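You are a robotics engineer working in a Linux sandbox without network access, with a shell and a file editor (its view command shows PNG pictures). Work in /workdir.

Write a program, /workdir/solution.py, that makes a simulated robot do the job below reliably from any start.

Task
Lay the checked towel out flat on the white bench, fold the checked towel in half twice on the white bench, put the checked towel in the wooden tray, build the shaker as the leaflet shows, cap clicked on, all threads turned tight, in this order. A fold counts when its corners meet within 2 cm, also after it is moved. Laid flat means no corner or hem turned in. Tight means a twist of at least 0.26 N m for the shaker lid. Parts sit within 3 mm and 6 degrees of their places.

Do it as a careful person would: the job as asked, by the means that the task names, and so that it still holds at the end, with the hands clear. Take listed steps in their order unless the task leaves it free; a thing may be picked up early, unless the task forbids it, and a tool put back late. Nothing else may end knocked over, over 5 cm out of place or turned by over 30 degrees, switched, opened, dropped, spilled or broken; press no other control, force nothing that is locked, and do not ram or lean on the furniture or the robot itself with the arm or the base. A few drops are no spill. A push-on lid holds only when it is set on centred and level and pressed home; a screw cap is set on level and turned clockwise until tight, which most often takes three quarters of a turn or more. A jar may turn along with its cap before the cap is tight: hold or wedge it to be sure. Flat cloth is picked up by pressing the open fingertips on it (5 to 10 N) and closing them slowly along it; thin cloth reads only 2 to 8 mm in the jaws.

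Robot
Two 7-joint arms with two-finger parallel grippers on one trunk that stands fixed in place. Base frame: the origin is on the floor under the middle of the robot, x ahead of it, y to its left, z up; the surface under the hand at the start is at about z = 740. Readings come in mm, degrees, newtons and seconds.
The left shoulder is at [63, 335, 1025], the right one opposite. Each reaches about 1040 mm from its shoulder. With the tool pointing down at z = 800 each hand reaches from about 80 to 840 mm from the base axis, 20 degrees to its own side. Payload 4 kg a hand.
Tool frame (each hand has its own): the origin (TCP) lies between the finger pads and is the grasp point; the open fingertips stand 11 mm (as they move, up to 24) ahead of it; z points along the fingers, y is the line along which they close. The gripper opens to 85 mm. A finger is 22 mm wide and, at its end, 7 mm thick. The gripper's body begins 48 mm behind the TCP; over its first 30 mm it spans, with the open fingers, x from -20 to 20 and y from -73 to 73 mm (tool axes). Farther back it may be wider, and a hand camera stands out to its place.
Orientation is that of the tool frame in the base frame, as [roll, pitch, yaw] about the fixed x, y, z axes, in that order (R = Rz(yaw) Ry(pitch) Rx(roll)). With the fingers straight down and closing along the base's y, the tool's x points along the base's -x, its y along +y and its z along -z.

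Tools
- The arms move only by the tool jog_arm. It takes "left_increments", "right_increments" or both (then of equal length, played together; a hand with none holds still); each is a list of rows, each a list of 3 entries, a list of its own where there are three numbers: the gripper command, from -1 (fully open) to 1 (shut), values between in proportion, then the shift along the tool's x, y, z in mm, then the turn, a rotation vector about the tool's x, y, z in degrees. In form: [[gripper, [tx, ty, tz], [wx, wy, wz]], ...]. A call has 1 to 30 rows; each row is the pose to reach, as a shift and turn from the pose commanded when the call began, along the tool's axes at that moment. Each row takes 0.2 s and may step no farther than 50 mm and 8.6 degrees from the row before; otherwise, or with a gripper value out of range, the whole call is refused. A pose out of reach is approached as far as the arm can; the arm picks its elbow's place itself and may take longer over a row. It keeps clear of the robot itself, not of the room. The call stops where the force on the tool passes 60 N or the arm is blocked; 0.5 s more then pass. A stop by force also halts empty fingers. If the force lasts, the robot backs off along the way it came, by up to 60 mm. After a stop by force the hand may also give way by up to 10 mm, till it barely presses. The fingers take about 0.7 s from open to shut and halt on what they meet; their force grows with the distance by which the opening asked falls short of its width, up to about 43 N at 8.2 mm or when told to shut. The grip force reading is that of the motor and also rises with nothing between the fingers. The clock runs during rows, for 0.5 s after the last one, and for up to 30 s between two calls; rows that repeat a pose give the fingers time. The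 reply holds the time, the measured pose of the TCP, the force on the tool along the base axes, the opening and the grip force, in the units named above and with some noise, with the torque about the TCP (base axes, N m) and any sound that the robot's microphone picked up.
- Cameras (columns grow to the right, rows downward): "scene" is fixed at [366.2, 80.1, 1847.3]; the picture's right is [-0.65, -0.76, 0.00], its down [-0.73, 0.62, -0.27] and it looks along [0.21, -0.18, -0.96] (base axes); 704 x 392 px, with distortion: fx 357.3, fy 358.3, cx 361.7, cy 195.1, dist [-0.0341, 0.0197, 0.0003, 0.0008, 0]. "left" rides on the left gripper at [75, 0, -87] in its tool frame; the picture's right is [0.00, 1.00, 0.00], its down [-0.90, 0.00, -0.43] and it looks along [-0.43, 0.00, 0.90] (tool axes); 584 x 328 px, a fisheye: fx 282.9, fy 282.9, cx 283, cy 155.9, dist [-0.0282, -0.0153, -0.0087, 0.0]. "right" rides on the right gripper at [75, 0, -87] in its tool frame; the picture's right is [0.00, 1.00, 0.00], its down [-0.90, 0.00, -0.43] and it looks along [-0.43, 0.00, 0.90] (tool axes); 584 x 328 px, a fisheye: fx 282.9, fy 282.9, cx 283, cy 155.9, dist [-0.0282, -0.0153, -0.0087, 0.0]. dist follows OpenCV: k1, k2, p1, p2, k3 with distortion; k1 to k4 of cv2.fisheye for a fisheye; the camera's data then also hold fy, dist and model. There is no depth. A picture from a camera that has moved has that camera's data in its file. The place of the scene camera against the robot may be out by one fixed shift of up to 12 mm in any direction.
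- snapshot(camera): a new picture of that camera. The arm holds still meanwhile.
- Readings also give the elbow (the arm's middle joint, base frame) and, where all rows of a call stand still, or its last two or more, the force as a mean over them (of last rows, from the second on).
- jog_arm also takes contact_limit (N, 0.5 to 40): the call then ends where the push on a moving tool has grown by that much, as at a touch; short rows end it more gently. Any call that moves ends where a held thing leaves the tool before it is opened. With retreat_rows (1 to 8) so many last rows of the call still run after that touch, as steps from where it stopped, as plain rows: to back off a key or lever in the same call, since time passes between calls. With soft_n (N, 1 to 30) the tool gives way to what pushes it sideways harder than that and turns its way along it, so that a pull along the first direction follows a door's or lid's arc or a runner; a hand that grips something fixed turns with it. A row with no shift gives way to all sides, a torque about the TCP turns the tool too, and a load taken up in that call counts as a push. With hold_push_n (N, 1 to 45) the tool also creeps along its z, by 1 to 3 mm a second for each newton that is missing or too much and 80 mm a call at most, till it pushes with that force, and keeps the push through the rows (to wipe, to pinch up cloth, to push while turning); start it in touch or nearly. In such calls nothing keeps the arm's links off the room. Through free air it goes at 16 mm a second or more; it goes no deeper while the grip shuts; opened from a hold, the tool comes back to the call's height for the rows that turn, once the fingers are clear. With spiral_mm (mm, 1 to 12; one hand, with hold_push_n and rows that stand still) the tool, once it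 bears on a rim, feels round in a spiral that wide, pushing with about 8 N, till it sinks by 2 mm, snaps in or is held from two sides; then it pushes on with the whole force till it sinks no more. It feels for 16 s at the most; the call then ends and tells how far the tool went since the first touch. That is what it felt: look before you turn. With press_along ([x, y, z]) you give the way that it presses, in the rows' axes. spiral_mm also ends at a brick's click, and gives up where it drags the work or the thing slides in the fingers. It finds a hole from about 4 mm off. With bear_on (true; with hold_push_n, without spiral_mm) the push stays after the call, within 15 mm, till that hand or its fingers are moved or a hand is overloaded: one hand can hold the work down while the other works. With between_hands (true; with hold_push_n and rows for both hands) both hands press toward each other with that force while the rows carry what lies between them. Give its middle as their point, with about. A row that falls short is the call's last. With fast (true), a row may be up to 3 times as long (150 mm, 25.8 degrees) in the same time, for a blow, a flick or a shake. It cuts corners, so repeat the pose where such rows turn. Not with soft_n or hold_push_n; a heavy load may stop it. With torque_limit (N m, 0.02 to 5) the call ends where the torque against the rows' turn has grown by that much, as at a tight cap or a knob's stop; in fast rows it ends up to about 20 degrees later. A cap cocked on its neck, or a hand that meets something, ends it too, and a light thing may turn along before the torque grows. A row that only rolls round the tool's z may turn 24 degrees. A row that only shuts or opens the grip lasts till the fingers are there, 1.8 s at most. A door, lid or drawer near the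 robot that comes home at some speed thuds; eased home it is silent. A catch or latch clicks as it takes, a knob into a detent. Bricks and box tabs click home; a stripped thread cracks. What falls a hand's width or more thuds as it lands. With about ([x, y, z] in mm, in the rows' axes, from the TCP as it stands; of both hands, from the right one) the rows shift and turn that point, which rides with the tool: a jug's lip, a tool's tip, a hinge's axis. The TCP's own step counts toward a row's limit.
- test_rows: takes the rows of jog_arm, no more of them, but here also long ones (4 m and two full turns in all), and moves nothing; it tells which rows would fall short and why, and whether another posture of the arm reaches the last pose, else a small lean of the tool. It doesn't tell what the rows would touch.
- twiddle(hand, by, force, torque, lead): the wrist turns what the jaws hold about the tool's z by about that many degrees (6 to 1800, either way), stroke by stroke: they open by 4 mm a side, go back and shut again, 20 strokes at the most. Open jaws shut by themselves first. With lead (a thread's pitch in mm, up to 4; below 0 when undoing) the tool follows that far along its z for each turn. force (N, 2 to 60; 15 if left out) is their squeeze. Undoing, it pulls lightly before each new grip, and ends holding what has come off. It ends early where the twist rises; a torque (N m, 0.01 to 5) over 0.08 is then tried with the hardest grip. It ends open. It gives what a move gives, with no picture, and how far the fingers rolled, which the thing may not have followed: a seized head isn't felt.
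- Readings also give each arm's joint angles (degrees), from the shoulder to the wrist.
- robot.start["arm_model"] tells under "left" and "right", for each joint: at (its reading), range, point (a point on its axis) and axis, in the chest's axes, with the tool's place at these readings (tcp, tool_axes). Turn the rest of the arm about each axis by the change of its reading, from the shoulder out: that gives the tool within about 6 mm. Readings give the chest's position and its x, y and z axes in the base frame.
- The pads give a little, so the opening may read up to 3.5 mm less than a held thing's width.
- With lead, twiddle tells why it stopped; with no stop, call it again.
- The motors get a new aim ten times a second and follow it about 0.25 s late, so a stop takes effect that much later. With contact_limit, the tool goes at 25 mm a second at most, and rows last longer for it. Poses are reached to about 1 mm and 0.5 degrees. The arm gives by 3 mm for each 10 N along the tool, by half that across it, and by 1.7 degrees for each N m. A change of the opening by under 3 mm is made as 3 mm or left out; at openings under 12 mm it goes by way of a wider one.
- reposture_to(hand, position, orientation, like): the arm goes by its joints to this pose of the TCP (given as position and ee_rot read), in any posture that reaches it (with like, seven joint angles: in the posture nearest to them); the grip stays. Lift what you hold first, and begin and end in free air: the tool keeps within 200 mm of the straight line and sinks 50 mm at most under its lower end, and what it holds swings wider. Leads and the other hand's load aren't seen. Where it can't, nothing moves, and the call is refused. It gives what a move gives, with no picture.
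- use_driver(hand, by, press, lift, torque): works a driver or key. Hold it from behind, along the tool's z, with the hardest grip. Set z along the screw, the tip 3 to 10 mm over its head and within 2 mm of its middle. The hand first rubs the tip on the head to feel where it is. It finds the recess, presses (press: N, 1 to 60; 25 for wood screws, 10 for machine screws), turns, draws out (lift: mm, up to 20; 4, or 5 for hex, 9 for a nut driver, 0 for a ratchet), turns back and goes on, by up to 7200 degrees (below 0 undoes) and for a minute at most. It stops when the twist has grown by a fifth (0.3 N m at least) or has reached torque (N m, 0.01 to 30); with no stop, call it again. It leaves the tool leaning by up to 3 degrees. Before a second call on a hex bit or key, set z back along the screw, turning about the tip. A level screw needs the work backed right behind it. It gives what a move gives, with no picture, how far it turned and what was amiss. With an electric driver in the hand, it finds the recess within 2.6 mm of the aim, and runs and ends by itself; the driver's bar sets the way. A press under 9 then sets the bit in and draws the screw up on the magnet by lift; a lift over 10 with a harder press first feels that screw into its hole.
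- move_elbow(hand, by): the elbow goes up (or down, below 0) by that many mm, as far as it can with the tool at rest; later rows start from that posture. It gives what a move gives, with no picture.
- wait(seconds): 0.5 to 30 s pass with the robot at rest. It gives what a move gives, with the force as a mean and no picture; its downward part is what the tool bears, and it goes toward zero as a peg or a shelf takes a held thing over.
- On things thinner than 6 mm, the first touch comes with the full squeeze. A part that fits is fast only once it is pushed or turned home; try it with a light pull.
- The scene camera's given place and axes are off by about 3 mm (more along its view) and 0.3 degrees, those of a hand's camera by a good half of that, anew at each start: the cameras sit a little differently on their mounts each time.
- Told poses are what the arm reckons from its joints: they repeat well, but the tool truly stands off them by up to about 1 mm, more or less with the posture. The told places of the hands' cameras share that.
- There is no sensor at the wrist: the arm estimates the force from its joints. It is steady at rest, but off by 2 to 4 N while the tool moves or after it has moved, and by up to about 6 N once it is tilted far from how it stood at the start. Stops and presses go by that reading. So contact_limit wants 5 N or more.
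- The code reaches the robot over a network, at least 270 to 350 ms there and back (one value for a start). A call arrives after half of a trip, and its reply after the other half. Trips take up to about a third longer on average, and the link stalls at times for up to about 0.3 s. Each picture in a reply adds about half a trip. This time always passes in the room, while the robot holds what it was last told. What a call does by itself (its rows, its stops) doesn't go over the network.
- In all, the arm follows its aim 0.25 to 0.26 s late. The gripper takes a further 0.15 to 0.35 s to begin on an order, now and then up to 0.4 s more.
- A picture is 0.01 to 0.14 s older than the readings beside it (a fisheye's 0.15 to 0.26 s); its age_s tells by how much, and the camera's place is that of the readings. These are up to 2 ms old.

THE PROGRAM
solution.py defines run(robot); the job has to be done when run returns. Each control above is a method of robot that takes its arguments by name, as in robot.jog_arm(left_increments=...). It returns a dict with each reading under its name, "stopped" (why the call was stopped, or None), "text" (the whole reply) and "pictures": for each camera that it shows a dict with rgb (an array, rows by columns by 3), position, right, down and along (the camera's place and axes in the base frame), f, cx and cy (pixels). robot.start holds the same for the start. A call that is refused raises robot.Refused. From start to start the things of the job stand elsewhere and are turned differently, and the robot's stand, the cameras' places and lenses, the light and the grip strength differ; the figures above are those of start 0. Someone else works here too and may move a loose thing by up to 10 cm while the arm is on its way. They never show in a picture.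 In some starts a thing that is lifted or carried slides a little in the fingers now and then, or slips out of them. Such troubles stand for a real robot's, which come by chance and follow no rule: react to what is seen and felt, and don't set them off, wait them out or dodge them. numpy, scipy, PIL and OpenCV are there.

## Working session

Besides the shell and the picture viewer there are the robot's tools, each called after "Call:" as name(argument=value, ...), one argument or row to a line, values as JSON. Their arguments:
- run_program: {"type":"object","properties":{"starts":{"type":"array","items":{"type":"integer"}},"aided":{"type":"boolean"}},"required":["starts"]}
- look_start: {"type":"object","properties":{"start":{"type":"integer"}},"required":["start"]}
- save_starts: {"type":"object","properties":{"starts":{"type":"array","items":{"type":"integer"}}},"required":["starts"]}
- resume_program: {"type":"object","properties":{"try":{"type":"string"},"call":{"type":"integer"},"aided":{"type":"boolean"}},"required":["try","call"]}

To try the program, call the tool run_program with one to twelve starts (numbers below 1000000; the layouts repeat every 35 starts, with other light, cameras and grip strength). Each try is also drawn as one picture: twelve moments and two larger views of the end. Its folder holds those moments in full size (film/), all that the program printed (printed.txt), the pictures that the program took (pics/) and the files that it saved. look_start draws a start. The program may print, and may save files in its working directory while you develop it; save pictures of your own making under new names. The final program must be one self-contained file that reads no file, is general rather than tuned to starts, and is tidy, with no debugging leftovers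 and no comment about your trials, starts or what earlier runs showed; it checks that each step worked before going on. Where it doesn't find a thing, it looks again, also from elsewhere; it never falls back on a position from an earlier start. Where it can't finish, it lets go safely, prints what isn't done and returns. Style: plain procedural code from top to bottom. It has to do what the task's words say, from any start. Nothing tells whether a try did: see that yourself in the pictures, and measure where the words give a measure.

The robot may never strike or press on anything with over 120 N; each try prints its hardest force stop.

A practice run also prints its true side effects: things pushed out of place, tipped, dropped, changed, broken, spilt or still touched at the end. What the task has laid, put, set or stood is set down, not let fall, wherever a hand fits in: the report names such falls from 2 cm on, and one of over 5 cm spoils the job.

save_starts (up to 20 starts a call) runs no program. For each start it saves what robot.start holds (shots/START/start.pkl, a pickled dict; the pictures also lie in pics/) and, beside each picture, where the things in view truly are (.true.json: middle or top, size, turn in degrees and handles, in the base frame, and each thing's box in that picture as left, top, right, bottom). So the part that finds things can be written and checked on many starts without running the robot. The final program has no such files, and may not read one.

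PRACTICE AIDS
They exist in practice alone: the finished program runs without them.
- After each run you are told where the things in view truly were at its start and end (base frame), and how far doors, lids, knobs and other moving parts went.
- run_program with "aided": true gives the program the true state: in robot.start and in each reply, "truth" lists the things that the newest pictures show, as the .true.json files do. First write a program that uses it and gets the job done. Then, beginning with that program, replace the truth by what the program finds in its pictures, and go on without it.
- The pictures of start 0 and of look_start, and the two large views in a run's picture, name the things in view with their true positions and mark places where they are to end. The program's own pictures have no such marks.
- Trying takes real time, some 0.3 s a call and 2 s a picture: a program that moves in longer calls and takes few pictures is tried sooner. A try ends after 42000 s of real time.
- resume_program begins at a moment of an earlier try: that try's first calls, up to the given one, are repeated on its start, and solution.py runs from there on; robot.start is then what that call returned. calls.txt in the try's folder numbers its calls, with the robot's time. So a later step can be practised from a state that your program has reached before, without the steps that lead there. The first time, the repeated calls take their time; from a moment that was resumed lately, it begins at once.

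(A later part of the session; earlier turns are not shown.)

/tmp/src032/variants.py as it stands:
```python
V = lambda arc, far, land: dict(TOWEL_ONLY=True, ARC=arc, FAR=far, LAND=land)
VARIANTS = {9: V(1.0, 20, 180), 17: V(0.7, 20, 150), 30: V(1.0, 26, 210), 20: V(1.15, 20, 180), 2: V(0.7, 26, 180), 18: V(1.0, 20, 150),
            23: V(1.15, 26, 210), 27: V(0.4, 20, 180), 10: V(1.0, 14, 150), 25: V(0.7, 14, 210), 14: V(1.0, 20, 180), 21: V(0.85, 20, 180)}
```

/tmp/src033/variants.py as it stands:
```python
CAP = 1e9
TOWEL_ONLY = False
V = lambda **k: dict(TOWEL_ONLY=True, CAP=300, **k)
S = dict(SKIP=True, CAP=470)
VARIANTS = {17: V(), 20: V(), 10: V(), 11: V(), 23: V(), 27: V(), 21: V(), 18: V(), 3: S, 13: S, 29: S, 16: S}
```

```bash
cd /workdir && cat src/c_towel.py && cat src/variants.py 2>/dev/null || cat variants.py
```

```text
# ---------------------------------------------------------------- holding cloth

def clamp(hands):
    """Shuts the fingers with their full force, which they only reach once they are off the bench."""
    play({hand: [here(hand, 6), here(hand, 6, 3 * UP), here(hand, 0, 3 * UP), here(hand, 0, 3 * UP)] for hand in hands})
    for _ in range(3):
        weak = [hand for hand in hands if now["reply"][hand + "_finger_force"] < 19]
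        if weak:
            play({hand: [here(hand, gap(hand) + 4, UP), here(hand, 0, UP), here(hand, 0, UP)] for hand in weak})


def pinch(spots, opening):
    """Presses the open fingertips on the cloth at {hand: (place, yaw)} and closes them along it."""
    aim.update({hand: (yaw, UPRIGHT) for hand, (place, yaw) in spots.items()})
    glide({hand: by_tips(hand, np.r_[place, TOP + 60], yaw, opening=opening) for hand, (place, yaw) in spots.items()})
    for opening in (opening, opening + 6, opening + 12):
        goals = {hand: by_tips(hand, np.r_[place, TOP + 8], yaw, opening=opening) for hand, (place, yaw) in spots.items()}
        play({hand: line(pos(hand), rot(hand), *goal, step=99, count=3) + [goal] * 2 for hand, goal in goals.items()})
        closing = [opening] * 3 + list(np.linspace(opening, 13, (opening - 8) // 5))
        bear({hand: [here(hand, g, rot(hand)[:, 2] * (tip_reach(opening) - tip_reach(g))) for g in closing] for hand in spots}, 7)
        clamp(list(spots))
        spots = {hand: spots[hand] for hand in spots if gap(hand) < 0.5}
        if not spots:
            return
        play({hand: [here(hand, opening + 6)] * 2 for hand in spots})
    raise Trouble("the fingers did not catch the towel")


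def sweep(goals, count, power=1.0, yaws=None, tilt=None):
    """Carries pinched cloth to {hand: fingertips}. With a power over 1 it goes across early and up or down late."""
    paths = {}
    for hand, goal in goals.items():
        start, (yaw0, tilt0) = tip(hand), aim[hand]
        aim[hand] = yaw1, tilt1 = yaws[hand] if yaws else yaw0, tilt0 if tilt is None else tilt
        offset = turn_vector(rot(hand) @ by_tips(hand, start, yaw0, tilt0)[1].T)
        paths[hand] = []
        for s in np.arange(1, count + 1) / count:
            tips = start + (goal - start) * [1 - (1 - s) ** power, 1 - (1 - s) ** power, s]
            r = by_tips(hand, tips, yaw0 + (yaw1 - yaw0) * s, np.multiply(tilt0, 1 - s) + np.multiply(tilt1, s))[1]
            r = turn(offset * (1 - s)) @ r
            paths[hand].append((tips - 24 * r[:, 2], r, 0))
    play(paths)
    check_held(goals)


def check_held(hands):
    if any(gap(hand) < 0.4 for hand in hands):
        raise Trouble("the towel slipped out of the fingers")


def has_layers(hand, count):
    return 1.07 * count - 0.38 < gap(hand) < count + 3.3


def let_go(hands, opening, rise=80):
    play({hand: [here(hand, opening)] * 3 + line(pos(hand), rot(hand), *here(hand, opening, (UP - rot(hand)[:, 2]) * rise / 2), count=5)
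          for hand in hands})


def scoop(hand, place, inward, opening):
    """Takes the cloth by an edge that lies on the bench: one finger holds it down while the other slides in under it."""
    def pose(g, lead=0):
        tilt = np.cross(np.r_[inward, 0], UP) * min(10, math.degrees(math.asin(2 / (g + 7))))
        p, r, _ = by_tips(hand, np.r_[place + inward * (opening - 10 - g / 2), TOP + 9], yaw_across(inward, 0), tilt, g)
        return p, r, max(13, g - lead)
    first = pose(opening)
    move(hand, first[0] + 40 * UP, first[1], opening)
    if move(hand, first[0], step=8, contact_limit=12):
        return False
    tw("scoop", hand)  #dev
    closing = [pose(g, 5) for g in np.linspace(opening, 13, (opening - 8) // 5)]
    bear({hand: [first] * 3 + closing}, 10, press_along=downward(hand))
    clamp([hand])
    log("    >> scoop", gap(hand))  #dev
    tw("scooped", hand)  #dev
    return has_layers(hand, 2)


def grip_overhang(hand, place, inward, r, opening, way, bite, layers):
    """Takes a hem that hangs over the bench's edge by its two faces, or else lets it be. The lower fingertip follows way: (inward, z)."""
    side = np.sign(r[:2, 1] @ inward)
    drift = 1.3 * (r[:2, 2] - inward * (r[:2, 2] @ inward)) / -r[2, 2]

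    def pose(s, z, g=opening):
        return by_finger(np.r_[place + inward * s + drift * (TOP + 8 - z), z], r, g, side)
    entry = pose(*way[0])
    move(hand, pose(way[0][0], TOP + 50)[0], r, opening)
    move(hand, pose(way[0][0], TOP + 8)[0])
    if move(hand, entry[0], step=5, contact_limit=10):
        deepest = way[0][1] + pos(hand)[2] - entry[0][2] + 2
        log("    !! deepest", deepest)  #dev
        if deepest > TOP - 10:
            raise Trouble("there is no room for the fingers beside the bench")
        way = [(s, max(z, deepest)) for s, z in way]
    play({hand: line(pos(hand), rot(hand), *pose(*way[1]), count=3) + [pose(*point) for point in way[2:] + way[-1:]]})
    tw("under", hand)  #dev
    last, z = way[-1]
    closing = [pose(last + (bite - last) * s, z, opening + (13 - opening) * s) for s in (0.2, 0.4, 0.6, 0.8, 1, 1)]
    play({hand: closing + [pose(bite, z, 0)] * 3})
    if now["reply"][hand + "_finger_force"] < 19:
        clamp([hand])
    log("    >> overhang", gap(hand))  #dev
    if has_layers(hand, layers):
        return True
    play({hand: closing[::-1] + [pose(*point) for point in way[::-1]] + [pose(way[0][0], TOP + 50)]})
    return False


def slide_off(hand, way, opening):
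    """Opens a little, with the lower finger kept still, draws the fingers out along this way and lifts them."""
    tips, r = tip(hand), rot(hand)
    shifts = [np.multiply(way, s) for s in (0, 0, 0, *range(0, 50, 5))]
    play({hand: [by_finger(tips + shift, r, opening, -1) for shift in shifts + [shifts[-1] + z * UP for z in (15, 50)]]})


# ---------------------------------------------------------------- the towel

LONG, WIDE = 452.0, 314.0
LIFT = 100  #dev
RELAY = 0  #dev
SCOOP = 10  #dev


def look_pose(hand, centre):
    """A pose beside centre from which the hand's camera looks straight down."""
    side = 1 if hand == "left" else -1
    return np.r_[centre + [0, side * 165], TOP + 260], turn([-25 * side, 0, 0]) @ down(-90 * side), 85


def look_down(centre):
    goals = {hand: look_pose(hand, np.array(centre, float)) for hand in HANDS}
    for hand in reversed(HANDS):
        if np.linalg.norm(turn_vector(goals[hand][1] @ rot(hand).T)) > 50:
            swing(hand, *goals[hand][:2])
    glide(goals)
    return [snap(hand) for hand in HANDS]


def find_scene():
    """Finds the towel, the bench's front edge, the foot of the leaflet and the tray."""
    first = [prepared(now["robot"].start["pictures"][hand], 85) for hand in HANDS]
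    if now["reply"]["right_joint angles"][1] < 0 or now["reply"]["right_elbow"][1] < -450:
        call("move_elbow", hand="right", by=120)
    swing("left", [430, 200, 1080], down(-120))
    first.append(snap("left"))
    outline = towel_outline(first, (550, -100), 450)
    centres = [(520, -100), (520, 80), (520, -250)]
    if outline is not None:
        centres.insert(0, outline.mean(0))
    for _ in range(6):
        centre = centres.pop(0)
        mark("start")  #dev
        pics = look_down(centre)
        outline = towel_outline(pics, centre, 330)
        if outline is not None and np.linalg.norm(outline.mean(0) - centre) < 25:
            break
        if outline is not None:
            centres.insert(0, outline.mean(0))
        if not centres:
            raise Trouble("the towel was not found")
    if outline is None:
        raise Trouble("the towel was not found")
    middle, near = outline.mean(0), outline[:, 0].min()
    edge = front_edge(pics, middle[1], near - 150, near + 25) or front_edge(look_down(centre - [80, 0]), middle[1], near - 220, near + 25)
    if edge is None:
        raise Trouble("the bench's edge was not found")
    scene.update(middle=middle, outline=outline, edge=edge, foot=leaflet_foot(pics, middle[1], edge + 385, edge + 560))
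    scene["tray"] = tray_pose(first + pics, middle + [30, 320], edge) or look_at_tray(middle + [30, 320])
    log("    >> scene", middle.round(), round(edge, 1), [round(scene["foot"](middle[1] + y)) for y in (-156, 156)], scene["tray"])  #dev
    return pics


def look_at_tray(guess):
    for shift in ((0, -50), (0, 70), (110, 0), (-90, 0)):
        p = np.r_[guess + shift, TOP + 280]
        swing("left", p, lean("left", p, -90))
        mark("tray")  #dev
        tray = tray_pose([snap("left")], guess, scene["edge"])
        if tray:
            log("    >> tray", tray)  #dev
            return tray
    raise Trouble("the tray was not found")


def tray_rim(near, far):
    """The y of the tray's rightmost point between these distances from the bench's edge."""
    centre, angle = scene["tray"]
    corners = [centre + (a * heading(angle) + b * heading(angle + 90))[:2] for a, b in ((-145, 110), (-145, -110), (145, -110), (145, 110))]
    rim = np.vstack([np.linspace(a, b, 40) for a, b in zip(corners, corners[1:])])
    return rim[(rim[:, 0] > scene["edge"] + near) & (rim[:, 0] < scene["edge"] + far), 1].min(initial=1000)


def nudge_tray():
    """Slides the tray a little to the left where it leaves the towel too little room. Tells whether it did."""
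    need = min(40, scene["middle"][1] + max(191 - tray_rim(-50, 240), 161 - tray_rim(-50, LONG + 13)))
    log("    >> nudge", round(need))  #dev
    if need < 8:
        return False
    centre, angle = scene["tray"]
    pose = lambda s, z: by_tips("left", np.r_[centre, TOP + z] + s * heading(angle + 90), angle - 90, opening=85)
    move("left", *pose(60, 140))
    move("left", *pose(60, 16), step=20)
    move("left", *pose(93 + need, 16), step=6, contact_limit=25)
    play({"left": [here("left", 85, shift) for shift in ((0, -12, 0), (0, -12, 120))]})
    scene["tray"] = look_at_tray(centre + [0, need])
    return True


def pinch_row(cells, row, left, right, opening):
    """Pinches the towel with both hands, at these offsets (away, to the left) from the two outer squares of a row."""
    a, b = check_at(cells, row, 7)[0], check_at(cells, row, 0)[0]
    across = unit(a - b)
    axes = np.array([-left_of(across), across])
    pinch({"left": (a + left @ axes, yaw_across(axes[0], -90)), "right": (b + right @ axes, yaw_across(axes[0], 90))}, opening)


def lay_back(y, longer):
    """Lifts the pinched towel, so that its flaps fall open, and lays it down with its far hem first. It hangs longer by {hand: mm}."""
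    edge, left, right = scene["edge"], tip("left"), tip("right")
    sides = {"left": left[1], "right": right[1] + 4}
    sweep({hand: np.array([left[0] - 33, sides[hand], TOP + 290 + longer[hand]]) for hand in HANDS}, 12, yaws={"left": -90, "right": 90})
    y -= (sides["left"] + sides["right"]) / 2
    sweep({hand: np.array([edge + 380, y + sides[hand], TOP + 270 + longer[hand]]) for hand in HANDS}, 7)
    sweep({hand: np.array([edge + 125 - longer[hand], y + sides[hand], TOP + 35 + 0.7 * longer[hand]]) for hand in HANDS}, 14, 1.35)
    let_go(HANDS, 45)


def shake_out(pics, y):
    """Takes the crumpled towel at two squares on its far side and lays it down anew."""
    outline = towel_outline(pics, scene["middle"], 330)
    if outline is None:
        raise Trouble("the towel was lost from sight")
    dots = np.array([p for pic in pics for p in dark_checks(pic, TOP + 4)])

    def square(offset):
        nearest = dots[np.linalg.norm(dots - outline.mean(0) - offset, axis=1).argmin()]
        return dots[np.linalg.norm(dots - nearest, axis=1) < 14].mean(0)
    pinch({"left": (square((34, 129)) + [11, -7], -90), "right": (square((72, -140)) + [8, -18], 90)}, 50)
    lay_back(y - 18, {"left": 0, "right": 35})


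def drape(cells, reach, y):
    """Hangs the towel by the ends of its far hem in front of the bench, and draws it up over the edge."""
    def hold(columns, aside):
        seen = [column for column in columns if (0, column) in cells] or columns[:1]
        column = next((column for column in seen if reach[column] >= 22), seen[0])
        return 14 if reach[column] >= 22 else -5, aside if column == columns[0] else PITCH * (column - columns[0])
    edge = scene["edge"]
    far = min(scene["foot"](y - WIDE / 2) + 2, scene["foot"](y + WIDE / 2) + 2, edge + LONG + 13)
    holds = {"left": hold((7, 6, 5), -5), "right": hold((0, 1, 2), -19)}
    pinch_row(cells, 0, holds["left"], holds["right"], 46)
    span = 7 * PITCH + holds["left"][1] - holds["right"][1]
    span = np.clip(np.linalg.norm(tip("left") - tip("right")), span - 8, span + 1)
    sides = {"left": y + span / 2, "right": y - span / 2}
    to = lambda x, z, way: {hand: np.array([x, sides[hand], z]) + way * (holds[hand][0] - 14) for hand in HANDS}
    sweep(to(edge - 25, TOP + 445, UP), 22, 0.8, {"left": -90, "right": 90})
    sweep(to(edge - 20, TOP + 260, UP), 6)
    sweep(to(far - 32, TOP + 25, heading(0)), 22)
    sweep(to(far - 32, TOP + 8, heading(0)), 2)
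    play({hand: [here(hand, 14, (x, 0, 0)) for x in (0, 0, 5.5, 11, 16.5, 22)]
          + [here(hand, 30, (22 - 17 * s, 0, 70 * s)) for s in (0.25, 0.5, 0.75, 1)] for hand in HANDS})


def row_counts(cells, rows):
    return np.array([sum((row, column) in cells for column in range(8)) for row in range(rows)])


def lies_flat(cells, reach, least):
    """All rows of squares show, but for one that hangs over the bench's edge, and the far hem runs out fully in at least so many columns."""
    counts = row_counts(cells, 11)
    if counts[:10].min() < 6 or counts[:10].sum() < 77 or ((reach >= 22) & (reach <= 40)).sum() < least:
        return False
    return counts[10] >= 5 or check_at(cells, 10, 4)[0][0] < scene["edge"] + 10


def lay_flat(pics):
    y = min(scene["middle"][1] + 8, tray_rim(-50, LONG + 13) - WIDE / 2 - 12)
    cells, reach = {}, None
    for attempt in range(8):
        counts = row_counts(cells, 10)
        try:
            if counts[7:].sum() >= 16:
                mark("l1")  #dev
                pinch_row(cells, 6, (0, -13), (0, -10), 46)
                lay_back(y, {"left": 35, "right": 35})
            elif counts[:4].sum() >= 18:
                mark("flat")  #dev
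                drape(cells, reach, y)
            else:
                mark("l1")  #dev
                shake_out(pics, y)
        except Trouble:
            log("    !! flat step failed")  #dev
            let_go_safely()
        pics = look_down((scene["edge"] + 215, y))
        cells = scene["cells"] = lattice(pics, TOP + 2.5)
        reach = hem_reach(pics, cells) if cells else None
        log("    >> rows", row_counts(cells, 11), reach)  #dev
        if attempt < RELAY: continue  #dev
        if lies_flat(cells, reach, 5 - attempt // 2):
            return
    raise Trouble("the towel would not lie flat")


def fold_across():
    """Lifts the towel by its middle line, so that it hangs doubled, and draws it on to the bench with its hems overhanging."""
    edge = scene["edge"]
    y = min(scene["middle"][1] + 8, tray_rim(-50, 240) - 186)
    pinch_row(scene["cells"], 5, (4, -13), (6, -10), 44)
    span, skew = np.linalg.norm(tip("left") - tip("right")), 10
    left = y + WIDE / 2 - 18
    to = lambda x, z: {"left": np.array([x, left, z]), "right": np.array([x, left - span, z])}
    sweep(to(tip("left")[0], TOP + 250), 10, yaws={"left": -90, "right": 90})
    sweep(to(edge - 40, TOP + 250), 9)
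    sweep(to(edge - 20, TOP + 160), 4)
    goals, slant = to(edge + 184, TOP + 12), math.degrees(skew / span)
    goals["right"][0] += skew
    sweep(goals, 18, yaws={"left": slant - 90, "right": slant + 90}, tilt=(0, 20, 0))
    let_go(HANDS, 30)
    for shift in (165, 130):
        mark("f1")  #dev
        scene["cells"] = lattice(look_down((max(edge + shift, 235 + shift), y)), TOP + 6)
        counts = row_counts(scene["cells"], 8)
        log("    >> rows", counts)  #dev
        if counts[1:5].sum() >= 26 and counts[6:].sum() <= 3:
            return
    raise Trouble("the first fold is not even")


def carry(goals, rolls, count):
    """Carries the flap to {hand: fingertips}, while the hands roll to {hand: roll}."""
    paths = {}
    for hand, goal in goals.items():
        start, roll = tip(hand), now[hand + " roll"]
        offset = turn_vector(rot(hand) @ rolled(hand, start, roll).T)
        paths[hand] = []
        for s in np.arange(1, count + 1) / count:
            tips = start + (goal - start) * s
            r = turn(offset * (1 - s)) @ rolled(hand, tips, roll + (rolls[hand] - roll) * s)
            paths[hand].append((tips - 24 * r[:, 2], r, 0))
        now[hand + " roll"] = rolls[hand]
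    play(paths)
    check_held(goals)


def take_left_side(cells):
    """The left hand takes the two overhanging corners and lifts the left edge by them. Then the right takes the far end of that edge."""
    edge, ahead, leftward = scene["edge"], np.array([1.0, 0]), np.array([0, 1.0])
    square, away, across = check_at(cells, 5, 7)
    corner = np.array([edge - 16, (square - 22 * away + 7 * across)[1]])
    above = np.r_[corner + 20, TOP + 120]
    swing("left", above, rolled("left", above, -28))
    square = check_at(cells, 0, 7)[0]
    above = np.r_[square + [0, -145], TOP + 190]
    swing("right", above, lean("right", above, 0))
    play({"right": [by_tips("right", np.r_[square - 20 * away - 30 * across, TOP + z], 0, (0, 15, 0)) for z in (60, 60, 30, 12, 12)]})
    bear({"right": [here("right", 0)] * 4}, 9, press_along=downward("right"), bear_on=True)
    way = [(-16, TOP - 41), (16, TOP - 40), (16, TOP - 25), (19, TOP - 8), (26, TOP + 7)]
    r = rolled("left", np.r_[corner, TOP], -28)
    if not any(grip_overhang("left", corner + shift, -leftward, r, 85, way, 35, 2) for shift in ((0, 0), (1, 4), (2, -4), (0, 9))):
        raise Trouble("the fingers did not catch the two corners")
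    tw("c shut", "left")  #dev
    move("right", pos("right") + 25 * UP, step=10)
    shift = np.array([201 - math.sqrt(207 ** 2 - 1.05 * LIFT ** 2), -0.22 * LIFT, LIFT - 7])
    move("left", pos("left") + shift, step=15)
    for attempt in range(4):
        above = np.r_[square + [0, -10], TOP + 120]
        move("right", above, lean("right", above, 0), 80)
        mark("rod")  #dev
        seen = end_check(snap("right"), square, ahead, leftward, 11)
        log("    >> rod end moved", None if seen is None else (seen - square).round())  #dev
        if seen is not None and np.linalg.norm(seen - square) < (28 if attempt else 20):
            square = seen
        if scoop("right", square - SCOOP * away + (5 - attempt) * across, -across, 44):
            return
        let_go(["right"], 44, 40)
    raise Trouble("the fingers did not catch the end of the fold")


def slid_by(pics, corner, along):
    """How far the lower half has slid to the left at its near and its far end, going by its outer squares."""
    dots = np.array([p for pic in pics for p in dark_checks(pic, TOP + 4)]).reshape(-1, 2) - corner
    ahead, off = dots @ along, dots @ left_of(along) - 32
    outer = (off > -24) & (off < 7) & (ahead > 5) & (ahead < 240)
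    halves = [off[outer & half] for half in (ahead < 120, ahead >= 120)]
    log("    >> outer", [h.round() for h in halves])  #dev
    return [np.median(half if len(half) else off[outer]) if outer.any() else 0 for half in halves]


def fold_along():
    """Turns the left half over on to the right one like a page, and aims it at where the lower corners are seen."""
    square, away, across = check_at(scene["cells"], 5, 0)
    near = square - 22 * away - 32 * across
    take_left_side(scene["cells"])
    span = np.linalg.norm(tip("right") - tip("left")) + 1
    now.update({"left roll": -28, "right roll": 0})

    def flap(x, y, z, far_y, far_z, left_roll, right_roll, count):
        far = np.array([x + math.sqrt(span ** 2 - (far_y - y) ** 2 - (far_z - z) ** 2), far_y, TOP + far_z])
        carry({"left": np.array([x, y, TOP + z]), "right": far}, {"left": left_roll, "right": right_roll}, count)
    x, y = scene["edge"] + 35, tip("right")[1] - 8
    rest = max(min(tray_rim(-50, 240) - 212, scene["middle"][1] - 36), near[1] + 30)
    flap(x, y, 55, y + 4, 50, -20, -10, 6)
    flap(x, rest + 249, 74, rest + 246, 76, -10, -5, 8)
    flap(x, rest + 178, 130, rest + 166, 129, 0, 0, 6)
    mark("f2 top")  #dev
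    ahead, leftward = np.array([1.0, 0]), np.array([0, 1.0])
    near = end_check(snap("left"), np.array([x - 5, rest + 36]), -ahead, -leftward)
    far = end_check(snap("right"), np.array([x + 200, rest + 20]), ahead, -leftward)
    log("    >> base", near, far)  #dev
    if near is None and far is None:
        raise Trouble("the towel's lower half was not seen")
    near, far = far - [203, -20] if near is None else near, near + [203, -20] if far is None else far
    along = unit(far - near)
    near, far = near - 25 * along - 32 * left_of(along), far + 3 * along - 32 * left_of(along)

    def approach(short, z, far_z, roll, count):
        along = unit(far - near)
        x, y = near + 8 * along + 32 * left_of(along)
        flap(x, y + short, z, (far + 31 * left_of(along))[1] + short, far_z, roll, roll * 8 / 7, count)
    approach(128, 127, 130, 0, 2)
    approach(92, 100, 123, 13, 4)
    for short, z, far_z, roll, count in ((52, 62, 102, 26, 5), (22, 36, 72, 31, 4)):
        log("    >> corners", near.round(), far.round())  #dev
        approach(short, z, far_z, roll, count)
        mark("f2 pull")  #dev
        slid = slid_by([snap(hand) for hand in HANDS], near, unit(far - near))
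        near, far = near + leftward * slid[0], far + leftward * slid[1]
    log("    >> corners", near.round(), far.round())  #dev
    approach(7, 21, 44, 34, 3)
    approach(0, 12, 15, 35, 3)
    tw("f2 laid", "left")  #dev
    slide_off("right", (0.15, -0.8, 0.5), 26)
    tw("f2 far off", "right")  #dev
    slide_off("left", (-1, 0, 0), 13)
    tw("f2 open", "left")  #dev
    above = np.r_[max(near[0] + 80, 380), near[1] + 300, TOP + 220]
    move("left", above, lean("left", above, 0), 85)
    scene["packet"] = look_at_packet((near + far) / 2 + [0, WIDE / 4]) or (near, unit(far - near))


def packet_corner(pic):
    """The near right corner of the twice-folded towel, going by the squares of its top layer, and the direction of its long side."""
    cells = lattice([pic], TOP + 9)
    rows = np.flatnonzero(row_counts(cells, 8) >= 2)
    log("    >> packet", row_counts(cells, 8))  #dev
    if not 3 <= len(rows) <= 6:
        return None
    square, along, across = check_at(cells, rows[-1], 0)
    return (square - 33 * along, along) if abs(bearing(along)) < 25 else None


def look_at_packet(guess):
    for shift, height in ((25, 230), (-20, 190), (-60, 150)):
        p = np.r_[guess + [shift, 0], TOP + height]
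        move("right", p, lean("right", p, 0), 85)
        mark("packet")  #dev
        pic = snap("right")
        packet = packet_corner(pic)
        if packet and np.linalg.norm(packet[0] + [LONG / 4, WIDE / 4] - guess) < 55:
            return packet
    if towel_outline([pic], guess, 200) is None:
        raise Trouble("the folded towel was not found")
    print("The folded towel's top layer is not smooth.")
    return None


def take_packet(r, opening):
    """The right hand slides the packet a little over the bench's edge, and the left takes all its layers there."""
    edge, (corner, along) = scene["edge"], scene["packet"]
    x, y = corner + along * LONG / 2 + left_of(along) * (WIDE / 4 - 5)
    hem = np.array([min(corner[0], edge - 27), corner[1] + 24])
    aside, above = np.array([x + 32, y - 170, TOP + 220]), np.r_[hem + [10, 0], TOP + 130]
    move("right", aside, lean("right", aside, 0), 70)
    swing("left", above, r)
    stop = x + 11 + hem[0] - corner[0]
    push = [(x + 32, z) for z in (90, 60, 25, 8, 2, 2)] + [(s, 2) for s in (*np.linspace(x + 32, stop, 12), stop)]
    play({"right": [by_tips("right", np.array([s, y, TOP + z]), 0, opening=70) for s, z in push]})
    depth = 33 if edge > 260 else 20

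    def push_on(by):
        play({"right": [here("right", 70, (-by * s, 0, 0)) for s in (0.25, 0.5, 0.75, 1, 1)]})
    for _ in range(4):
        for _ in range(3):
            mark("t pushed")  #dev
            packet = packet_corner(snap("left"))
            if not packet or np.linalg.norm(packet[0] + [0, 24] - hem) > 50:
                break
            hem[1], short = packet[0][1] + 24, packet[0][0] - hem[0]
            log("    >> short", round(short))  #dev
            if short < 5:
                hem[0] += np.clip(short, -6, 0)
                break
            push_on(short)
        deep = min(edge - 7 - hem[0], 27)
        way = [(-9, TOP - depth), (deep, TOP - depth + 1), (deep, TOP - depth / 2), (deep, TOP - 5), (deep + 3, TOP + 7)]
        if grip_overhang("left", hem, np.array([1.0, 0]), r, opening, way, deep + 8, 4):
            tw("t pinched", "left")  #dev
            play({"right": [here("right", 70, shift) for shift in ((6, 0, 8), (8, 0, 50), (40, -200, 190))]})
            return
        move("left", above)
        if hem[0] > edge - 35:
            hem[0] -= 7
            push_on(7)
    raise Trouble("the fingers did not catch all the layers")


def put_in_tray():
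    """Lifts the packet by its hems and draws it over the tray's far rim down into the tray."""
    centre, angle = scene["tray"] = look_at_tray(scene["tray"][0])
    slope, opening = (np.interp(scene["edge"], (230, 330), ends) for ends in ((30, 42), (85, 72)))
    sideways = np.clip((-200 - scene["packet"][0][1]) / 4.7, 0, 16)

    def slant(yaw, back):
        return turn_vector(turn(heading(yaw + 90) * -back) @ turn(heading(yaw) * -sideways))
    take_packet(turn(slant(0, slope)) @ down(-90), opening)
    aim["left"] = (-90, slant(0, slope))
    sweep({"left": np.r_[tip("left")[:2] + [170, 0], TOP + 290]}, 15, 0.8, tilt=slant(0, 0))
    along = heading(angle)[:2]
    sweep({"left": np.r_[centre + 160 * along, TOP + 290]}, 14, yaws={"left": angle - 90}, tilt=slant(angle, 0))
    tw("t hang", "left")  #dev
    sweep({"left": np.r_[centre + 160 * along, TOP + 255]}, 3)
    sweep({"left": np.r_[centre - 86 * along - 44 * left_of(along), TOP + 15]}, 22, 1.2, tilt=slant(angle, 30))
    tw("t laid", "left")  #dev
    tips, r = tip("left"), rot("left")
    side = np.sign(r[:2, 1] @ along)
    retreat = [(6, 0, 13), (6, 0, 13), (10, 0, 20), (10, 0, 26), (10, 0, 26)] + [(10 + 4 * k, 7 * k, 26) for k in range(1, 9)]
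    play({"left": [by_finger(tips + np.r_[-along * back, z], r, opening, side) for back, z, opening in retreat]})
    for shift in (-25, 30):
        p = np.r_[centre + [0, shift], TOP + 230]
        move("left", p, lean("left", p, -90), 85)
        mark("end")  #dev
        outline = towel_outline([snap("left")], centre, 220)
        log("    >> in tray", None if outline is None else (outline.mean(0) - centre).round())  #dev
        if outline is not None and np.linalg.norm(outline.mean(0) - centre) < 50:
            return
    raise Trouble("the towel does not lie well inside the tray")
CAP = 1e9
TOWEL_ONLY = False
V = lambda **k: dict(TOWEL_ONLY=True, CAP=345, **k)
VARIANTS = {17: V(LIFT=100), 20: V(LIFT=125), 10: V(LIFT=70), 14: V(LIFT=100), 23: V(LIFT=125), 30: V(LIFT=70), 21: V(LIFT=100), 18: V(LIFT=125), 9: V(LIFT=70), 2: V(LIFT=100, RELAY=2), 32: V(LIFT=125, RELAY=2), 25: V(LIFT=70)}
```

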